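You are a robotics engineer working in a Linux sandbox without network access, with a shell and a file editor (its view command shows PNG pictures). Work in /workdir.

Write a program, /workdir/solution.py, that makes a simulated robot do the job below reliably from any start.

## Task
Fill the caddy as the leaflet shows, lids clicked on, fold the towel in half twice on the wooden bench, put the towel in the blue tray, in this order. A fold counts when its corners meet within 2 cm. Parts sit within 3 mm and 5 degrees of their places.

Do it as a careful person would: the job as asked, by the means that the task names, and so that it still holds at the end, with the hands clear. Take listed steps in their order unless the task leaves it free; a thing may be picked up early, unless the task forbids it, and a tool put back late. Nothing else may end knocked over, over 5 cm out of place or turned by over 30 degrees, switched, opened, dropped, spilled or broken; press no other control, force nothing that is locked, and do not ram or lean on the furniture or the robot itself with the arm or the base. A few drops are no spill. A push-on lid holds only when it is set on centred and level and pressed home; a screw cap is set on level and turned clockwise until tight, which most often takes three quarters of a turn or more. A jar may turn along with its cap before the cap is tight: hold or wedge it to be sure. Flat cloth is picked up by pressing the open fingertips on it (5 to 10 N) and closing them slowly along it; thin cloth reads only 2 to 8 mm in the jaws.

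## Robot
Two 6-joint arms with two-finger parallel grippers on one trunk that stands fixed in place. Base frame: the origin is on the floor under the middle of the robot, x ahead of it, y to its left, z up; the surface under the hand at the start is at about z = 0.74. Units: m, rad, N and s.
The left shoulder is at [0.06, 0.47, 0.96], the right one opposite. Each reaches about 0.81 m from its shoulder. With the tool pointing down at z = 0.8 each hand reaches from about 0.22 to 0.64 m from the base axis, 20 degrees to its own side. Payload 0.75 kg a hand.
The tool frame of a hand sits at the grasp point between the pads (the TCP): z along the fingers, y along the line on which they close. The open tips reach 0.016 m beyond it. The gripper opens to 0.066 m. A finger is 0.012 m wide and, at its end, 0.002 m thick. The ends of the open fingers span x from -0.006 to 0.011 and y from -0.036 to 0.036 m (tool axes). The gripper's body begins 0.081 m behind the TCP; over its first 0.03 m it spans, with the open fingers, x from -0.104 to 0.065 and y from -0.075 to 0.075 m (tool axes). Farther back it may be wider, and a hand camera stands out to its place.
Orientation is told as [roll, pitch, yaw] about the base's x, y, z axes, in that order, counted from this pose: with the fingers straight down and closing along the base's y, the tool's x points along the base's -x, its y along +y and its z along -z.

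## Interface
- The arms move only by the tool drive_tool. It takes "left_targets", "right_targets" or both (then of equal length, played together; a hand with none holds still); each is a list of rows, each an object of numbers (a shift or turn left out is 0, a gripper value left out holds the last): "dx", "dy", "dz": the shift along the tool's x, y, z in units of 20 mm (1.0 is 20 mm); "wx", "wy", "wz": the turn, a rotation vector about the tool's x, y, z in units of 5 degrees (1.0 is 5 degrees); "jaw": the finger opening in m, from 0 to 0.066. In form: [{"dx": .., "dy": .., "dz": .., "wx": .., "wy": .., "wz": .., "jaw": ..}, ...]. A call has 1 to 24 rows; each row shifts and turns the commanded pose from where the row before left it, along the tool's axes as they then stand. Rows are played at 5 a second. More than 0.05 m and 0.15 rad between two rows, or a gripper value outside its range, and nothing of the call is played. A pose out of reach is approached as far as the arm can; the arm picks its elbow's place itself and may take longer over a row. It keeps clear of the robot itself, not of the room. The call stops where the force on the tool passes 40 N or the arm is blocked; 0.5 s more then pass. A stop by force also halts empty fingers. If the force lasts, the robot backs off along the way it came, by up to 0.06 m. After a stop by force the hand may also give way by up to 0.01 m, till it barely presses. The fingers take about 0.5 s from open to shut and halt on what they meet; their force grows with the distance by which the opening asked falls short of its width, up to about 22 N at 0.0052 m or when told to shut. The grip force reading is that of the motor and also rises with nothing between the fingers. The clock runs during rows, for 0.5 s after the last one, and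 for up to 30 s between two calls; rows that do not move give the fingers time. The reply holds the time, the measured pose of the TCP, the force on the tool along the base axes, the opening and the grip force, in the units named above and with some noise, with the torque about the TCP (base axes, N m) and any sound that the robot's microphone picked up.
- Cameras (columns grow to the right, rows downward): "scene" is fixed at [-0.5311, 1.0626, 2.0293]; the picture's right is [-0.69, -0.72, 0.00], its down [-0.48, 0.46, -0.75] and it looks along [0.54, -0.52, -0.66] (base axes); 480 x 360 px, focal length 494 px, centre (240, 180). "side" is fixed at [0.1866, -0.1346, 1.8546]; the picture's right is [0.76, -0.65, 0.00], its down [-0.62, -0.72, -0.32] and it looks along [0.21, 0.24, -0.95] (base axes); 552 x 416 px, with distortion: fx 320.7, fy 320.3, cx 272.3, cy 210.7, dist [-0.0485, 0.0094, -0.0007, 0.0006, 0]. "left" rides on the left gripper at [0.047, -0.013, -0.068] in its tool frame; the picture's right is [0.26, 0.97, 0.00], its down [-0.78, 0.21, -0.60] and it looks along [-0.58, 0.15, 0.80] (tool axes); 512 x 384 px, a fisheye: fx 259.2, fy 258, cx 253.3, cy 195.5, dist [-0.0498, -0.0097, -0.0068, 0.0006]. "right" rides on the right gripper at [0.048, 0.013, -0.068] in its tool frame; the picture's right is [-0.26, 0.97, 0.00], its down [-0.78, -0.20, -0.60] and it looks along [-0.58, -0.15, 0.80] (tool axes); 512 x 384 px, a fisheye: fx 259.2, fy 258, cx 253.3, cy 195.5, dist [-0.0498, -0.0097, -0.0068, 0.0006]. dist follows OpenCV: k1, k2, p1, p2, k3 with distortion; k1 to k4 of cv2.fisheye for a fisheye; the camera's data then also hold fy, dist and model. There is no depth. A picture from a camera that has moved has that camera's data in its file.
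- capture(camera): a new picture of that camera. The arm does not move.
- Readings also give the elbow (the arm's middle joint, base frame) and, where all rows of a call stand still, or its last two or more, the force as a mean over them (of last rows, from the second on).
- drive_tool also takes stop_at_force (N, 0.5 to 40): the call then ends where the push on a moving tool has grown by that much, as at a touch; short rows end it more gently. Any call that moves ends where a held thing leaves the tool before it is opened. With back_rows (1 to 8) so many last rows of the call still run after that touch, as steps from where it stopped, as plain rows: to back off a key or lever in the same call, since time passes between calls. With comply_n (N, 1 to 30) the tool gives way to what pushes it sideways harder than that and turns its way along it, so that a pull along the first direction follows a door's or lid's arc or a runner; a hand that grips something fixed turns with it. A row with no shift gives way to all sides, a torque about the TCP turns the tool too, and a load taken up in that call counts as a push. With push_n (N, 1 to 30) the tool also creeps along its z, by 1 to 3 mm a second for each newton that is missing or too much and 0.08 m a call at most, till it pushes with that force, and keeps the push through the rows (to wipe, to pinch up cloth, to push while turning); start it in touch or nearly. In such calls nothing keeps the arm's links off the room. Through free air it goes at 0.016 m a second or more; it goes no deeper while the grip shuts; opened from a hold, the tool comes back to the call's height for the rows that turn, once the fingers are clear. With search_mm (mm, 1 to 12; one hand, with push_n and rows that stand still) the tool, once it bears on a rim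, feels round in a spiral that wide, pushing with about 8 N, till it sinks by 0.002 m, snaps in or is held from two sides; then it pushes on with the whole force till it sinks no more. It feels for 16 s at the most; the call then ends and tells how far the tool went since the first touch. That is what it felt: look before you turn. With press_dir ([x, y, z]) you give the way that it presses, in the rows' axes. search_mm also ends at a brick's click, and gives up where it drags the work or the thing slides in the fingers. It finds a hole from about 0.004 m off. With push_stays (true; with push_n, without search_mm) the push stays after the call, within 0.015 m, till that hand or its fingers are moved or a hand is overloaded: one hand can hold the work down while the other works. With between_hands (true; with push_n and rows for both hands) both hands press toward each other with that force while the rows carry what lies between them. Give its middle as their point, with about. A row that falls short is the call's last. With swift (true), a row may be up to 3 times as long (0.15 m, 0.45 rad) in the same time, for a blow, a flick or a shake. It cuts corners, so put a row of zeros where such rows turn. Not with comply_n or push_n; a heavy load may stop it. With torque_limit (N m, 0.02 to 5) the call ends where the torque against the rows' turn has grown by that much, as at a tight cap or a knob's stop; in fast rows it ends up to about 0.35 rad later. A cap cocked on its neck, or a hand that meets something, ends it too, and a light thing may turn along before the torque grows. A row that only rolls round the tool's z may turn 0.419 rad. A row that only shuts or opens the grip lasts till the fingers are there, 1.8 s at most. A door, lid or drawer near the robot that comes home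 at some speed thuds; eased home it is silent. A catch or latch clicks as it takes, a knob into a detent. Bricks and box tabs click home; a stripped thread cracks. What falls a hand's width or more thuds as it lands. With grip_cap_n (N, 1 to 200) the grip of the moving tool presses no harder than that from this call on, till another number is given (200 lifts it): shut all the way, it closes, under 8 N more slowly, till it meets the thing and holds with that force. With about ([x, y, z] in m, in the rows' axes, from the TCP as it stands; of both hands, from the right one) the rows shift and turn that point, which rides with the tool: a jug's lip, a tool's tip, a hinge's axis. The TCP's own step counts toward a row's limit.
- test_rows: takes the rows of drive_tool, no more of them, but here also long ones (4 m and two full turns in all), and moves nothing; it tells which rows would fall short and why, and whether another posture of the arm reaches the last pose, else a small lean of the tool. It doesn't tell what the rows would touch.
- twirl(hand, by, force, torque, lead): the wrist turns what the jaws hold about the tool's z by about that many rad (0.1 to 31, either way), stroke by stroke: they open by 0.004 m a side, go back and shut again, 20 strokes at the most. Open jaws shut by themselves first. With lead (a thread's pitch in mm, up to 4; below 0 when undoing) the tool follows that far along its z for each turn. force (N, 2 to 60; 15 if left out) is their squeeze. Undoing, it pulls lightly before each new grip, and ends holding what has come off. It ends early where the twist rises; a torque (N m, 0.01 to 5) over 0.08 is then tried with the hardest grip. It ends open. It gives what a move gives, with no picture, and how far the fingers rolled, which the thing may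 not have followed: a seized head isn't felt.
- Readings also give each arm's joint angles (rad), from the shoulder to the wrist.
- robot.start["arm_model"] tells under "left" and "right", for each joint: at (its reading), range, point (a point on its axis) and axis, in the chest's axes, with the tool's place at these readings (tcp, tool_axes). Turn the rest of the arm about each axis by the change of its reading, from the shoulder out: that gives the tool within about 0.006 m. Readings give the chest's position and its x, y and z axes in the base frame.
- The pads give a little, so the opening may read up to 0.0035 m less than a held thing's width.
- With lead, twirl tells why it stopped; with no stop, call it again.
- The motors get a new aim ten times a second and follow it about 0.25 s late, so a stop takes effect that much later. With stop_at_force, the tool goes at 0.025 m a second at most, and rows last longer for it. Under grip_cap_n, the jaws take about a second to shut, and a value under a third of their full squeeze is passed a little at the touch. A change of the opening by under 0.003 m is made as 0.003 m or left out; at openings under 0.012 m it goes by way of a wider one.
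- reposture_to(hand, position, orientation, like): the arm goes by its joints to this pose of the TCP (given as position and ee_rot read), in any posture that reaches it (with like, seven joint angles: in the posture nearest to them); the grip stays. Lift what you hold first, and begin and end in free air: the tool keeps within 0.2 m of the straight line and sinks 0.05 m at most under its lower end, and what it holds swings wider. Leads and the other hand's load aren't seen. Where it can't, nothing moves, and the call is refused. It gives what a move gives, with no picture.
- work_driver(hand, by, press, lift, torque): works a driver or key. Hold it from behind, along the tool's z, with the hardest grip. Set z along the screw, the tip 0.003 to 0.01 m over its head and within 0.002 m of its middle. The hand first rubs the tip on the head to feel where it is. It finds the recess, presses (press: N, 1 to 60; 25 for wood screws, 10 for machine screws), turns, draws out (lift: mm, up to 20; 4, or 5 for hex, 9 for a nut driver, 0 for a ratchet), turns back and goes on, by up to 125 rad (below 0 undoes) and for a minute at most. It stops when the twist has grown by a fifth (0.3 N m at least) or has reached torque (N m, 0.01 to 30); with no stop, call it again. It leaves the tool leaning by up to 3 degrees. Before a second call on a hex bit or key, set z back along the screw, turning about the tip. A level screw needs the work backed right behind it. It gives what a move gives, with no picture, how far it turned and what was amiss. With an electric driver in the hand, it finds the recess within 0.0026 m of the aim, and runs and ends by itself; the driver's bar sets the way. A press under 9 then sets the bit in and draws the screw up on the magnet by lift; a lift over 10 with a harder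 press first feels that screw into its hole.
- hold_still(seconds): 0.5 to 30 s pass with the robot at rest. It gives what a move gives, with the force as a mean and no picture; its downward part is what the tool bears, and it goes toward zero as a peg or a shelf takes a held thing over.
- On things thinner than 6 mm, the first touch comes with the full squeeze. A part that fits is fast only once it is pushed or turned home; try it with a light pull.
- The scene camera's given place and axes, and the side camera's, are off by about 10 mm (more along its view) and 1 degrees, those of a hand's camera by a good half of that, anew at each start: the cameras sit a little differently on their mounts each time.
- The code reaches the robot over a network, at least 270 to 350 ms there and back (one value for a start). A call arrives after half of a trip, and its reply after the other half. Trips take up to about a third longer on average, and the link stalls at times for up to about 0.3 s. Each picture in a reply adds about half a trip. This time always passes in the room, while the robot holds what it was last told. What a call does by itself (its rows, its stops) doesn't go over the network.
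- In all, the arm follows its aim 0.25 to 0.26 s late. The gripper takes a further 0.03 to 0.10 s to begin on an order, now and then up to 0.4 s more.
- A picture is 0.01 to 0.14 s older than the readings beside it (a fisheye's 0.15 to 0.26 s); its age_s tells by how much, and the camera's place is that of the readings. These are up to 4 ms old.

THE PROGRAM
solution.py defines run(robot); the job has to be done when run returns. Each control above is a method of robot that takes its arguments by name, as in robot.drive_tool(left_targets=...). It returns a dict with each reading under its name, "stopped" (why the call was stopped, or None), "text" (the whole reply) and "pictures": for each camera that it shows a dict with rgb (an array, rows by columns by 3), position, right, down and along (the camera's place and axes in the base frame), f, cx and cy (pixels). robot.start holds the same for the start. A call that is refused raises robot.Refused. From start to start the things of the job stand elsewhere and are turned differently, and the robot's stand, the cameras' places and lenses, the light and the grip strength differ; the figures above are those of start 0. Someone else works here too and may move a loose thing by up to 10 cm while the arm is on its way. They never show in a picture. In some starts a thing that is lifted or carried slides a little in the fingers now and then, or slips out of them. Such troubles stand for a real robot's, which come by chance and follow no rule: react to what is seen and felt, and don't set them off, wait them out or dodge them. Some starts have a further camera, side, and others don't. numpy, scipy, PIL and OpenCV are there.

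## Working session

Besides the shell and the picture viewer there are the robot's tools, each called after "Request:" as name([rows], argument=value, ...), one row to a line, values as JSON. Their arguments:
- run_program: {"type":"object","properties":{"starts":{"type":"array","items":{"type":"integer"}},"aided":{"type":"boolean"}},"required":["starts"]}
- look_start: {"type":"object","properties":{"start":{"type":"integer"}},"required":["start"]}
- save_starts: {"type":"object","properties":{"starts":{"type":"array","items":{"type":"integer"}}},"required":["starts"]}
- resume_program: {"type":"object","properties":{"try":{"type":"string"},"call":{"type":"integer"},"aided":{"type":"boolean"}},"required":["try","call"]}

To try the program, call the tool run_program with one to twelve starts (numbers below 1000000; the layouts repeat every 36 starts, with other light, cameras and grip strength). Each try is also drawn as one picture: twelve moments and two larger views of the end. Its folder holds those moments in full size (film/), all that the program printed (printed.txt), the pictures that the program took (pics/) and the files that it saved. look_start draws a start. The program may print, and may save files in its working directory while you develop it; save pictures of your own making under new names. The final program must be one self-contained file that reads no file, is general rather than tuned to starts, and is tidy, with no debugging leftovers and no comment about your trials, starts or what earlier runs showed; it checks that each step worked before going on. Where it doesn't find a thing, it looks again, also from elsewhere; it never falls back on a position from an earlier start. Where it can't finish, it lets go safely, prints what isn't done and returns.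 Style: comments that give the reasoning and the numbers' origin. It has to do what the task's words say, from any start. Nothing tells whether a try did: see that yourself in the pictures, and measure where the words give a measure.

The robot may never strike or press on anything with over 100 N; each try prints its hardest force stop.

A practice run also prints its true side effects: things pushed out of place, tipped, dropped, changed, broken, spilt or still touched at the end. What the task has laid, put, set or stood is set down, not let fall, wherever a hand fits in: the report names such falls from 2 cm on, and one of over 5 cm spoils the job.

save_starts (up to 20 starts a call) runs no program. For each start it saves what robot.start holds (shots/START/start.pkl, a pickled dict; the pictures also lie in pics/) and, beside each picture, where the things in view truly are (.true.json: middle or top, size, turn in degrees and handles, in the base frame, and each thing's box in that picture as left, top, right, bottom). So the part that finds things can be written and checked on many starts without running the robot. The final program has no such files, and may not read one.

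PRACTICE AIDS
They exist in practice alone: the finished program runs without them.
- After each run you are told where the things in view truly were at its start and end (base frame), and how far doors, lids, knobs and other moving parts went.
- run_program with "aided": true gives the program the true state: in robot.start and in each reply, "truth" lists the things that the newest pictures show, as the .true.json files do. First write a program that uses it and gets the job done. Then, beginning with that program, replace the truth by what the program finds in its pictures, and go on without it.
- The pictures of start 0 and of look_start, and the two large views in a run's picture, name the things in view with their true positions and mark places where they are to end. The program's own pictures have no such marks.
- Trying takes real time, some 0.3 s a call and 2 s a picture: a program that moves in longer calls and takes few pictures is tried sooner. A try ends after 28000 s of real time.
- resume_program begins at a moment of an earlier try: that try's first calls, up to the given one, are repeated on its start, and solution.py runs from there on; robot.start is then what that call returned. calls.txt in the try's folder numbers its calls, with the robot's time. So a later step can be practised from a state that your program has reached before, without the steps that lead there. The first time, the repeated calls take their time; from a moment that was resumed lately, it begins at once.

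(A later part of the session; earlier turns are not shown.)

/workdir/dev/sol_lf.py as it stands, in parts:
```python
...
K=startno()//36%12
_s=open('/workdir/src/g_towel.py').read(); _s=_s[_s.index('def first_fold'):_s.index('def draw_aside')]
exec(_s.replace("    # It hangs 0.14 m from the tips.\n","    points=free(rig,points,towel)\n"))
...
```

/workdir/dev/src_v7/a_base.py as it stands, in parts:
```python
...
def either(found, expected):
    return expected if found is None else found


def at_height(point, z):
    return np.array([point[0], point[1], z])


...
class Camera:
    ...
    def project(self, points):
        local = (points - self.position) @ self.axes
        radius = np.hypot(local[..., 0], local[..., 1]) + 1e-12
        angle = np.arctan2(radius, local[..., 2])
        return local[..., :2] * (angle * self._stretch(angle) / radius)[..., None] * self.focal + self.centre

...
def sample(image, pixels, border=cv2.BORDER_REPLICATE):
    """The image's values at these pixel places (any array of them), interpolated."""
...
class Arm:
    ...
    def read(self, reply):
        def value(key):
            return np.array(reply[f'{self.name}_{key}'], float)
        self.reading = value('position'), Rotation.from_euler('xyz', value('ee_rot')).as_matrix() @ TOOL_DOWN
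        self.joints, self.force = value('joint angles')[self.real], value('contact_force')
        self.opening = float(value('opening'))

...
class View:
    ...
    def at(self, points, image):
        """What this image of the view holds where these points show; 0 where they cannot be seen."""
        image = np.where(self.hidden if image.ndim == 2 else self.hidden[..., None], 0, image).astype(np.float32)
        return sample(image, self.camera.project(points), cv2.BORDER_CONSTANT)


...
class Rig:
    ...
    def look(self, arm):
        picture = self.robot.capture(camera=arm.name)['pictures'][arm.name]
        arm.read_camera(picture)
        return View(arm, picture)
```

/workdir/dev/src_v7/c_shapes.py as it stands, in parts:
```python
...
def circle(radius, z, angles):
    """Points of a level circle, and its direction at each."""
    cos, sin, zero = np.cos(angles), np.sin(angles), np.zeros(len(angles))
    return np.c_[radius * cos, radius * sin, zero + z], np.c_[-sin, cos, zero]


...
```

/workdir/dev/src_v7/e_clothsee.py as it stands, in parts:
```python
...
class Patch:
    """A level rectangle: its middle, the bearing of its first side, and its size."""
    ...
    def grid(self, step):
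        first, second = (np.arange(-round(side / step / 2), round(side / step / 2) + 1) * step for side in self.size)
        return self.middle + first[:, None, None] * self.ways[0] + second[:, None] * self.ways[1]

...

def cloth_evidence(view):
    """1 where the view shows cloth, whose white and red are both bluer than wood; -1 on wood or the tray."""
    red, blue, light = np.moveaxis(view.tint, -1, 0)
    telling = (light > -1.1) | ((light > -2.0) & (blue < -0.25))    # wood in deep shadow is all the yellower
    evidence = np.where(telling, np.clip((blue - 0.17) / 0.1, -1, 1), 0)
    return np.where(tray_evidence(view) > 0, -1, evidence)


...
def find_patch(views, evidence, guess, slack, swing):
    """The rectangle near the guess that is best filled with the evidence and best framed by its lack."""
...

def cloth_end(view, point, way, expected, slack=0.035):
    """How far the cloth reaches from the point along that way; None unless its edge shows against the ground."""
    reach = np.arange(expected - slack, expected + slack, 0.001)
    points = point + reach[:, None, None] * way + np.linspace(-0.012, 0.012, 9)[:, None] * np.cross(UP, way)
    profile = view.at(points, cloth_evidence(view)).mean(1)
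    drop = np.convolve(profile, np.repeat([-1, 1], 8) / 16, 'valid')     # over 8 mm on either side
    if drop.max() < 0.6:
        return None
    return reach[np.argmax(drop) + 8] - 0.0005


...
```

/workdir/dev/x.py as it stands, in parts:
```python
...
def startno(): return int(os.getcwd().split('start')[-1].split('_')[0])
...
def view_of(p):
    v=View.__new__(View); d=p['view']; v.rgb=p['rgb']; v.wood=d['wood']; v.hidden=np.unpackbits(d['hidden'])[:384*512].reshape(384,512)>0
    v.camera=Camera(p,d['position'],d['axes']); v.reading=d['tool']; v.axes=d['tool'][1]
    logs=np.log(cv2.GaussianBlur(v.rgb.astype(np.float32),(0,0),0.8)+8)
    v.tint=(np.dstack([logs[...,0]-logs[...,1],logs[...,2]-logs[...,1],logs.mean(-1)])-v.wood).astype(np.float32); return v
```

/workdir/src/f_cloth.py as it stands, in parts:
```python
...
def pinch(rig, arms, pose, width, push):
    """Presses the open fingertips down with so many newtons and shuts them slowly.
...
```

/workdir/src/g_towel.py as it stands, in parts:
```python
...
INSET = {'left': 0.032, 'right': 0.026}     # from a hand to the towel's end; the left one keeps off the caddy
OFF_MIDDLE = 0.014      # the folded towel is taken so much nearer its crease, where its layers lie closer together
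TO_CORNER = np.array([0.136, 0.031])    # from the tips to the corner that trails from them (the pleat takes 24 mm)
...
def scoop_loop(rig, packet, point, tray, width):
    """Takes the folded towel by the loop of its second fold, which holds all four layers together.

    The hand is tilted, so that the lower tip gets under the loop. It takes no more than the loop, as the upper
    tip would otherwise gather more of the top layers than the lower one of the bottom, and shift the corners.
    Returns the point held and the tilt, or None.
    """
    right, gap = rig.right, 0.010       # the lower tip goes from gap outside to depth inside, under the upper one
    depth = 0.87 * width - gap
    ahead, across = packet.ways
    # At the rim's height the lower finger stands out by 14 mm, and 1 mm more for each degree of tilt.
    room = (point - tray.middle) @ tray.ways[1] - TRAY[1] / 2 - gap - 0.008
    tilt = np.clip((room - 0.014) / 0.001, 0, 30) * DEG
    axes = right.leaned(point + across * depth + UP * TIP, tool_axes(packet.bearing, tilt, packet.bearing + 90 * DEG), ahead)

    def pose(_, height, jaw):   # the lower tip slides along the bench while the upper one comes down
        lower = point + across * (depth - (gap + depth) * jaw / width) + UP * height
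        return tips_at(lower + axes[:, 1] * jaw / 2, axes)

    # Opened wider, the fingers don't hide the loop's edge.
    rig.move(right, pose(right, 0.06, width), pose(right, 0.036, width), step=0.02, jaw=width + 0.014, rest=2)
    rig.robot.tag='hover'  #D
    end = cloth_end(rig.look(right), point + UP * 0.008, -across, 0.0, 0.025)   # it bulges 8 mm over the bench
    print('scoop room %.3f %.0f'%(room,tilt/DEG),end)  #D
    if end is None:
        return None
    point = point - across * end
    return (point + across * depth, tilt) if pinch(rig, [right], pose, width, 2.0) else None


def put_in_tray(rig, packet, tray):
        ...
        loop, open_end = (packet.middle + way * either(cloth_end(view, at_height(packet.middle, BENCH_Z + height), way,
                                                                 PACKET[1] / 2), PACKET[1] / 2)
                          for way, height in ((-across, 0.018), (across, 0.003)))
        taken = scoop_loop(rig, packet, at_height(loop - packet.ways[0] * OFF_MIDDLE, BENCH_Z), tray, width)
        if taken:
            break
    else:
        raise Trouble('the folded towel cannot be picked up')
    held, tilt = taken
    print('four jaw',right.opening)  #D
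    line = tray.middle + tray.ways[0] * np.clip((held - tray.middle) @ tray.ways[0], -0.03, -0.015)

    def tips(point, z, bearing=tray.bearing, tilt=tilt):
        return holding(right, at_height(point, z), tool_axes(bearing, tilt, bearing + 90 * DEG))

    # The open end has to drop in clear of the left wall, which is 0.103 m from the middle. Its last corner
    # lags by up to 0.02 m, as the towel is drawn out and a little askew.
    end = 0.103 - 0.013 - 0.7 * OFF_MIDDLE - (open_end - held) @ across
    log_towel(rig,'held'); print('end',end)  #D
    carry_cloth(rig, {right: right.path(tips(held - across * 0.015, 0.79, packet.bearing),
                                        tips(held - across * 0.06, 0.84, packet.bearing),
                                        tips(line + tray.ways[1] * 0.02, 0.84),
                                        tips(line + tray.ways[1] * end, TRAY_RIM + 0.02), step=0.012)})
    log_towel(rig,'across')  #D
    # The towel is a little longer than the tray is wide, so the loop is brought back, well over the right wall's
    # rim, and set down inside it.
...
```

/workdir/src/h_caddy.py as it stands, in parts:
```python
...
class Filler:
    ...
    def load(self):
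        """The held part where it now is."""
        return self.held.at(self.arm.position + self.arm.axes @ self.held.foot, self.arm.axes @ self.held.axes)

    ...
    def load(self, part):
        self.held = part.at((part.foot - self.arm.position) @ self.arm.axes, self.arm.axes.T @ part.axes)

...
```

View /workdir/view/s.png

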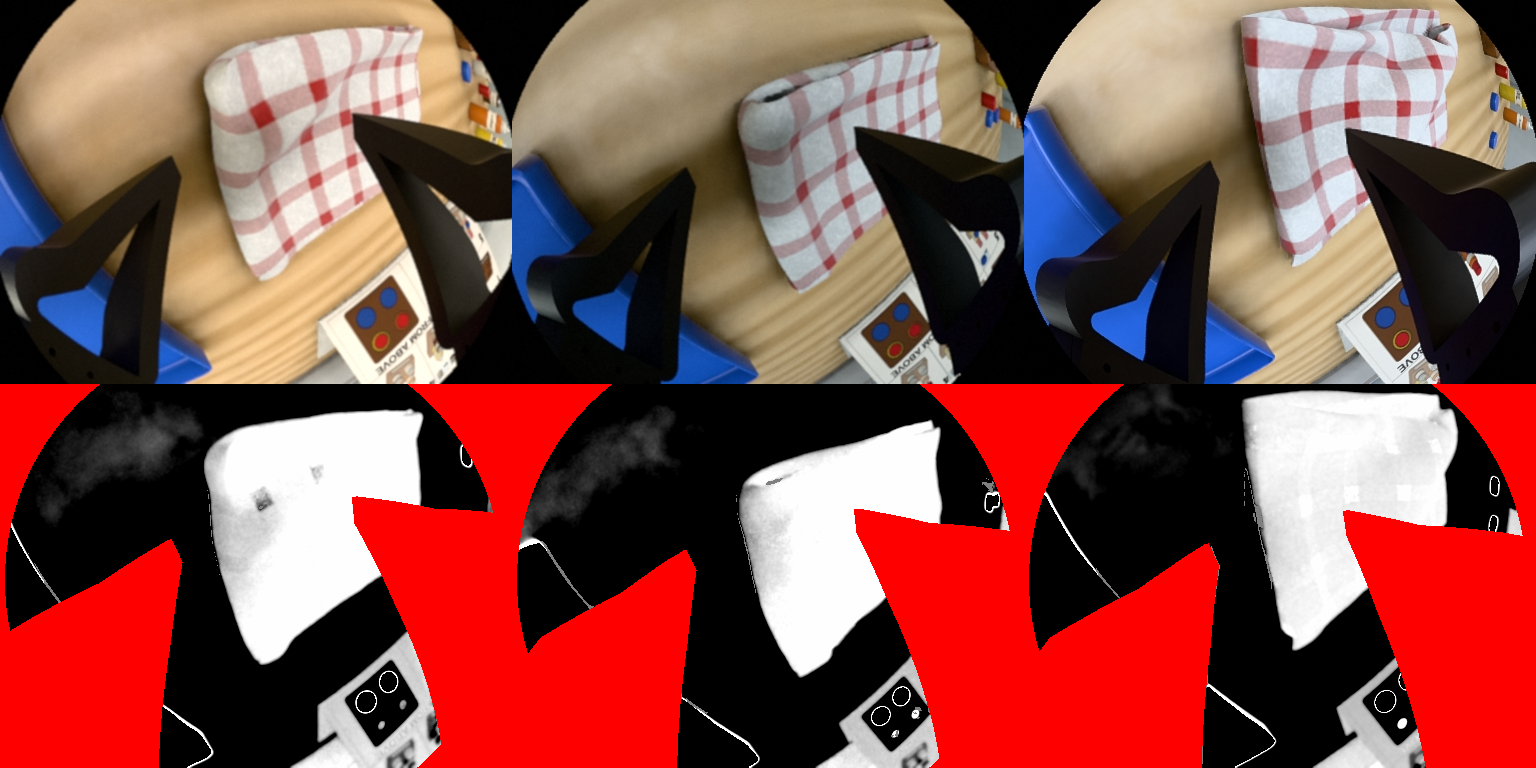

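```bash
cd /workdir; python - <<'E'
exec(open('/workdir/dev/x.py').read())
ims=[]
for d in ['087_start2055','087_start2063','087_start2062']:
    L=pickle.load(open(f'runs/{d}/log.pkl','rb'))
    p=[p for p in L['pics'] if p['tag']=='hover'][0]; v=view_of(p)
    q=[p for p in L['pics'] if p['tag']=='folded towel'][0]; w=view_of(q)
    C=np.array([t for t in q['truth'] if t['name']=='towel'][0]['own_corners'])
    packet=find_patch([w],cloth_evidence,Patch(at_height(C[3]-np.r_[PACKET/2,0],0.742),0,PACKET),0.05,12*DEG)
    across=packet.ways[1]
    loop=packet.middle-across*either(cloth_end(w,at_height(packet.middle,0.758),-across,PACKET[1]/2),PACKET[1]/2)
    print(packet.middle,packet.bearing/DEG,loop,C[3])
    a=q['rgb'].copy(); b=p['rgb'].copy()
    for im,vv in((a,w),(b,v)):
        for x,y in vv.camera.project(packet.grid(0.02).reshape(-1,3)): cv2.circle(im,(int(x),int(y)),1,(0,255,0),-1)
        for off in(0.046,0.032,0.014):
            pt=at_height(loop-packet.ways[0]*off,0.748)
            for x,y in vv.camera.project(np.array([pt+across*s for s in(-0.025,0,0.025)])): cv2.circle(im,(int(x),int(y)),2,(0,0,255),-1)
            if vv is v: print(off,cloth_end(v,pt,-across,0.0,0.025))
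    ims.append(np.vstack([a,b]))
cv2.imwrite('view/s.png',np.hstack(ims)[...,::-1])
E
grep -h "seen \|p4\|p5" runs/087_start2062/out.txt runs/086_start2044/out.txt runs/087_start2057/out.txt | cut -c1-120
```

```text
[ 0.3743 -0.0617  0.742 ] -2.999999999999998 [ 0.3687 -0.1685  0.742 ] [0.451 0.045 0.741]
0.046 None
0.032 None
0.014 0.0025000000000000235
[ 0.398  -0.0228  0.742 ] -2.999999999999998 [ 0.3924 -0.1287  0.742 ] [0.472 0.09  0.741]
0.046 None
0.032 None
0.014 -0.008499999999999987
[ 0.3909 -0.022   0.742 ] -5.999999999999999 [ 0.3796 -0.1294  0.742 ] [0.475 0.072 0.741]
0.046 -0.01149999999999999
0.032 -0.009499999999999988
0.014 -0.006499999999999985
seen static [0. 5.] bearing -4.2
[40] p4 corners [[515, 27, 743], [513, 27, 742], [476, 82, 742], [475, 72, 741]] top 0.802 open 0.31 d01 2 d23 10 d03 60
seen (array([ 0., -3.]), array([-11.,   1.])) [ 0. -0.]
[42] p5 corners [[493, 59, 747], [491, 58, 745], [476, 82, 742], [475, 73, 741]] top 0.787 open 0.29 d01 3 d23 9 d03 23 
seen (array([ 4., -4.]), array([-6., -3.])) [6. 6.]
seen outer [-1. -1.] True
seen static [5. 0.] bearing -2.6
[288] p4 corners [[546, -6, 741], [532, -4, 741], [500, 40, 743], [490, 40, 741]] top 0.8 open 0.31 d01 14 d23 10 d03 72
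seen (array([ 8., -6.]), array([-5.,  7.])) [ 0. -2.]
[290] p5 corners [[521, 25, 741], [508, 26, 744], [500, 40, 743], [490, 40, 741]] top 0.786 open 0.29 d01 13 d23 10 d03 
seen (array([ 9., -6.]), array([-6.,  4.])) [ 5. -3.]
seen outer [ 2. -1.] True
seen static [1. 5.] bearing -5.2
[40] p4 corners [[520, 23, 743], [523, 20, 743], [480, 83, 742], [477, 76, 741]] top 0.798 open 0.31 d01 4 d23 7 d03 68 
seen (array([-0., -2.]), array([-7., -5.])) [0. 2.]
[42] p5 corners [[499, 59, 745], [501, 58, 744], [480, 83, 742], [477, 76, 741]] top 0.784 open 0.29 d01 2 d23 7 d03 28 
seen (array([ 1., -3.]), array([-6., -4.])) [5. 9.]
seen outer [ 1. -3.] True
```

View /workdir/view/s.png

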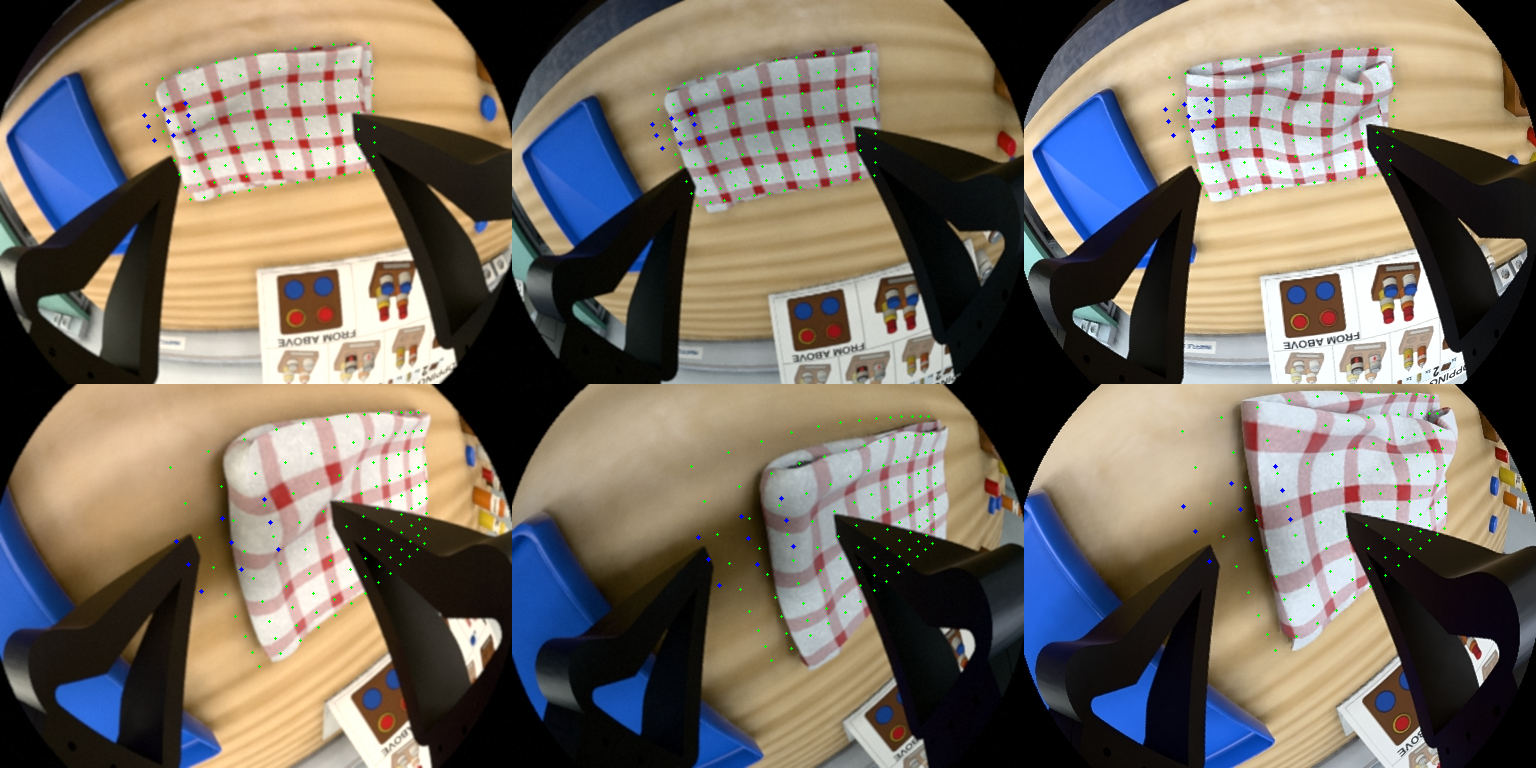

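```bash
cd /workdir; grep -n "class View" -A48 src/a_base.py; python - <<'E'
exec(open('/workdir/dev/x.py').read())
for d,loop in [('087_start2055',[0.3687,-0.1685,0.748]),('087_start2063',[0.3924,-0.1287,0.748])]:
    L=pickle.load(open(f'runs/{d}/log.pkl','rb'))
    p=[p for p in L['pics'] if p['tag']=='hover'][0]; v=view_of(p)
    pts=np.array(loop)-[0.046,0,0]+np.arange(-0.025,0.025,0.003)[:,None]*LEFT
    print(v.at(pts,cloth_evidence(v)).round(1)); print(sample(v.tint,v.camera.project(pts)).T.round(2))
E
```

```text
385:class View:
386-    """A hand camera's picture with the arm's state at that moment.
387-
388-    Its tint holds log(R/G), log(B/G) and the mean log brightness, all relative to the bench's wood,
389-    so that they don't depend on the light or on the camera's colour cast.
390-    """
391-
392-    def __init__(self, arm, picture):
393-        self.arm, self.joints, self.reading, self.opening = arm, arm.joints, arm.reading, arm.opening
394-        self.rgb = picture['rgb']
395-        self.hidden = hidden_pixels(arm.mount, arm.opening, self.rgb.shape[:2])
396-        self.place(arm.axes)
397-        logs = np.log(cv2.GaussianBlur(self.rgb.astype(np.float32), (0, 0), 0.8) + 8)
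398-        colours = np.dstack([logs[..., 0] - logs[..., 1], logs[..., 2] - logs[..., 1], logs.mean(-1)])
399-        if arm.wood is None:
400-            bench = self.camera.project(np.mgrid[0.3:0.8:0.005, -0.58:0.6:0.005, BENCH_Z:1].reshape(3, -1).T)
401-            shown = sample((~self.hidden).astype(np.float32), bench, cv2.BORDER_CONSTANT) > 0.99
402-            arm.wood = wood_colour(sample(colours, bench[shown]))
403-        self.wood = arm.wood
404-        for width in (1.3, 1.0, 0.7):
405-            near = colours[(np.abs(colours - self.wood) < np.array([0.09, 0.15, 0.45]) * width).all(-1) & ~self.hidden]
406-            if len(near) > 3000:
407-                self.wood = np.median(near, 0)
408-        self.tint = (colours - self.wood).astype(np.float32)
409-
410-    def place(self, axes):
411-        self.axes = axes
412-        mount = self.arm.mount
413-        self.camera = Camera(mount.lens, self.reading[0] + axes @ mount.position, axes @ mount.axes)
414-
415-    def hide(self, points):
416-        """Leaves out what lies behind the thing that these points span."""
417-        mask = self.hidden.astype(np.uint8)
418-        fill_hull(mask, self.camera.project(points))
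419-        self.hidden = mask > 0
420-
421-    @functools.cached_property
422-    def clear(self):
423-        """1 where an edge can be measured: away from the fingers and the picture's rim."""
424-        return np.pad(~grow(self.hidden, 3)[3:-3, 3:-3], 3).astype(np.float32)
425-
426-    @functools.cached_property
427-    def smooth(self):
428-        return cv2.GaussianBlur(self.rgb.astype(np.float32), (0, 0), 0.7)
429-
430-    @functools.cached_property
431-    def contrast(self):
432-        """The colour gradient's products xx, xy and yy, scaled so that faint edges count nearly as much as hard ones."""
433-        soft = cv2.GaussianBlur(self.smooth, (0, 0), 1.0)
[ 0.   0.   0.   0.  -1.  -1.  -1.  -1.  -1.  -1.  -1.   0.3  0.4  0.4  0.5  0.7  0.8]
[[ 0.08  0.07  0.05  0.08  0.08  0.07  0.06  0.07  0.09  0.09  0.09 -0.13 -0.14 -0.    0.03  0.03  0.03]
 [-0.34 -0.28 -0.13 -0.22 -0.34 -0.32 -0.3  -0.35 -0.41 -0.62 -0.46  0.2   0.21  0.21  0.22  0.24  0.25]
 [-1.41 -1.51 -1.59 -1.59 -0.8  -0.78 -0.81 -0.91 -1.08 -1.42 -1.59 -0.16 -0.11 -0.2  -0.18 -0.15 -0.13]]
[-1.  -1.  -1.  -1.  -1.  -1.  -1.  -1.  -1.  -1.  -1.  -1.  -1.  -0.6  0.   0.4  0.6]
[[ 0.09  0.09  0.09  0.08  0.08  0.08  0.07  0.09  0.08  0.08  0.08  0.09  0.15  0.34 -0.05 -0.14 -0.16]
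 [-0.44 -0.39 -0.39 -0.39 -0.38 -0.4  -0.39 -0.36 -0.36 -0.36 -0.36 -0.46 -0.71 -0.43  0.17  0.21  0.23]
 [-0.91 -0.86 -0.83 -0.81 -0.81 -0.84 -0.83 -0.86 -0.89 -0.93 -1.   -1.29 -1.86 -1.99 -0.32 -0.12  0.02]]
```

```bash
cd /workdir; python - <<'E'
s=open('src/e_clothsee.py').read()
s=s.replace('''def cloth_evidence(view):
    """1 where the view shows cloth, whose white and red are both bluer than wood; -1 on wood or the tray."""''','''def cloth_evidence(view, level=0.17):
    """1 where the view shows cloth, whose white and red are bluer than wood by over that level; -1 on wood or the tray."""''')
s=s.replace("np.clip((blue - 0.17) / 0.1, -1, 1), 0)","np.clip((blue - level) / 0.1, -1, 1), 0)")
s=s.replace("def cloth_end(view, point, way, expected, slack=0.035):","def cloth_end(view, point, way, expected, slack=0.035, level=0.17):")
s=s.replace("    profile = view.at(points, cloth_evidence(view)).mean(1)","    profile = view.at(points, cloth_evidence(view, level)).mean(1)")
open('src/e_clothsee.py','w').write(s)
exec(open('/workdir/dev/x.py').read())
def drop(v,pt,level):
    reach=np.arange(-0.025,0.025,0.001); way=-LEFT
    points = pt + reach[:, None, None] * way + np.linspace(-0.012, 0.012, 9)[:, None] * np.cross(UP, way)
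    pr=v.at(points,cloth_evidence(v,level)).mean(1); d=np.convolve(pr,np.repeat([-1,1],8)/16,'valid'); return '%.2f %3.0f'%(d.max(),reach[np.argmax(d)+8]*1000)
for d in sorted(glob.glob('runs/08[17]_*')):
    L=pickle.load(open(d+'/log.pkl','rb'))
    p=[p for p in L['pics'] if p['tag']=='hover'][0]; v=view_of(p)
    pos,ax=v.reading[0],v.axes; low=pos+ax[:,2]*TIP-ax[:,1]*0.018; pt=at_height(low+LEFT*0.01,0.748)
    print(d[-4:],' | '.join(drop(v,pt,l) for l in(0.17,0.10,0.05,0.0)))
E
```

```text
2003 0.73 -12 | 0.74 -12 | 0.72 -12 | 0.70 -12
2004 0.64 -16 | 0.79 -15 | 0.79 -15 | 0.78 -15
2005 0.85  -9 | 0.86  -8 | 0.82  -8 | 0.78  -9
2006 0.82  -5 | 0.93  -5 | 0.92  -5 | 0.88  -5
2007 0.76  -6 | 0.88  -5 | 0.89  -5 | 0.89  -5
2008 0.84 -12 | 0.88 -11 | 0.89 -11 | 0.90 -11
2009 0.95  -5 | 0.94  -5 | 0.93  -5 | 0.93  -4
2010 0.89  -5 | 0.90  -5 | 0.89  -5 | 0.86  -5
2011 0.77 -11 | 0.86 -10 | 0.86 -10 | 0.83 -10
2012 0.83   1 | 0.84   1 | 0.83   1 | 0.82   1
2013 0.88  -5 | 0.91  -5 | 0.91  -5 | 0.91  -5
2014 0.73  -4 | 0.85  -3 | 0.86  -3 | 0.86  -3
2052 0.74  -6 | 0.79  -6 | 0.79  -6 | 0.78  -6
2053 0.49 -13 | 0.72 -13 | 0.74 -13 | 0.72 -13
2054 0.68  -5 | 0.77  -4 | 0.77  -4 | 0.77  -4
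2055 0.49 -11 | 0.70 -10 | 0.71  -9 | 0.69 -10
2056 0.84 -11 | 0.87 -11 | 0.87 -11 | 0.86 -11
2057 0.70  -8 | 0.73  -8 | 0.74  -8 | 0.72  -8
2058 0.66  -7 | 0.79  -7 | 0.80  -7 | 0.80  -7
2059 0.54 -10 | 0.78 -10 | 0.77 -10 | 0.73 -10
2060 0.82  -2 | 0.93  -2 | 0.92  -2 | 0.92  -1
2061 0.59 -14 | 0.71 -13 | 0.67 -13 | 0.62 -13
2062 0.63 -17 | 0.77 -16 | 0.78 -16 | 0.76 -16
2063 0.17 -17 | 0.22 -17 | 0.22 -17 | 0.18 -17
```

```bash
cd /workdir; python - <<'E'
s=open('src/g_towel.py').read()
s=s.replace("""    right, gap = rig.right, 0.010       # the lower tip goes from gap outside to depth inside, under the upper one
    depth = 0.87 * width - gap
""","""    right, (gap, depth) = rig.right, SCOOP       # the lower tip goes from gap outside to depth inside
""")
s=s.replace("end = cloth_end(rig.look(right), point + UP * 0.008, -across, 0.0, 0.025)   # it bulges 8 mm over the bench",
"end = cloth_end(rig.look(right), point + UP * 0.008, -across, 0.0, 0.03, 0.08)")
s=s.replace("    # Opened wider, the fingers don't hide the loop's edge.\n","    # Opened wider, the fingers don't hide the loop's edge. It bulges 8 mm over the bench and is tinged by the wood.\n")
s=s.replace("return (point + across * depth, tilt) if pinch(","return (point, tilt) if pinch(")
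s=s.replace("    held, tilt = taken\n","    (loop, tilt), held = taken, right.goal[0] + right.goal[1][:, 2] * TIP\n")
s=s.replace("    end = 0.103 - 0.013 - 0.7 * OFF_MIDDLE - (open_end - held) @ across","    end = 0.103 - 0.013 - 0.7 * OFF_MIDDLE + 0.019 - (open_end - loop) @ across")
s=s.replace("OFF_MIDDLE = 0.014 ","SCOOP = 0.015, 0.028\nOFF_MIDDLE = 0.024 ")
open('src/g_towel.py','w').write(s)
E
cat > dev/var.py <<'E'
SCOOP=((0.020,0.032),(0.015,0.029))[startno()%2]; print('VAR',SCOOP)
E
```

```text
(no output)
```

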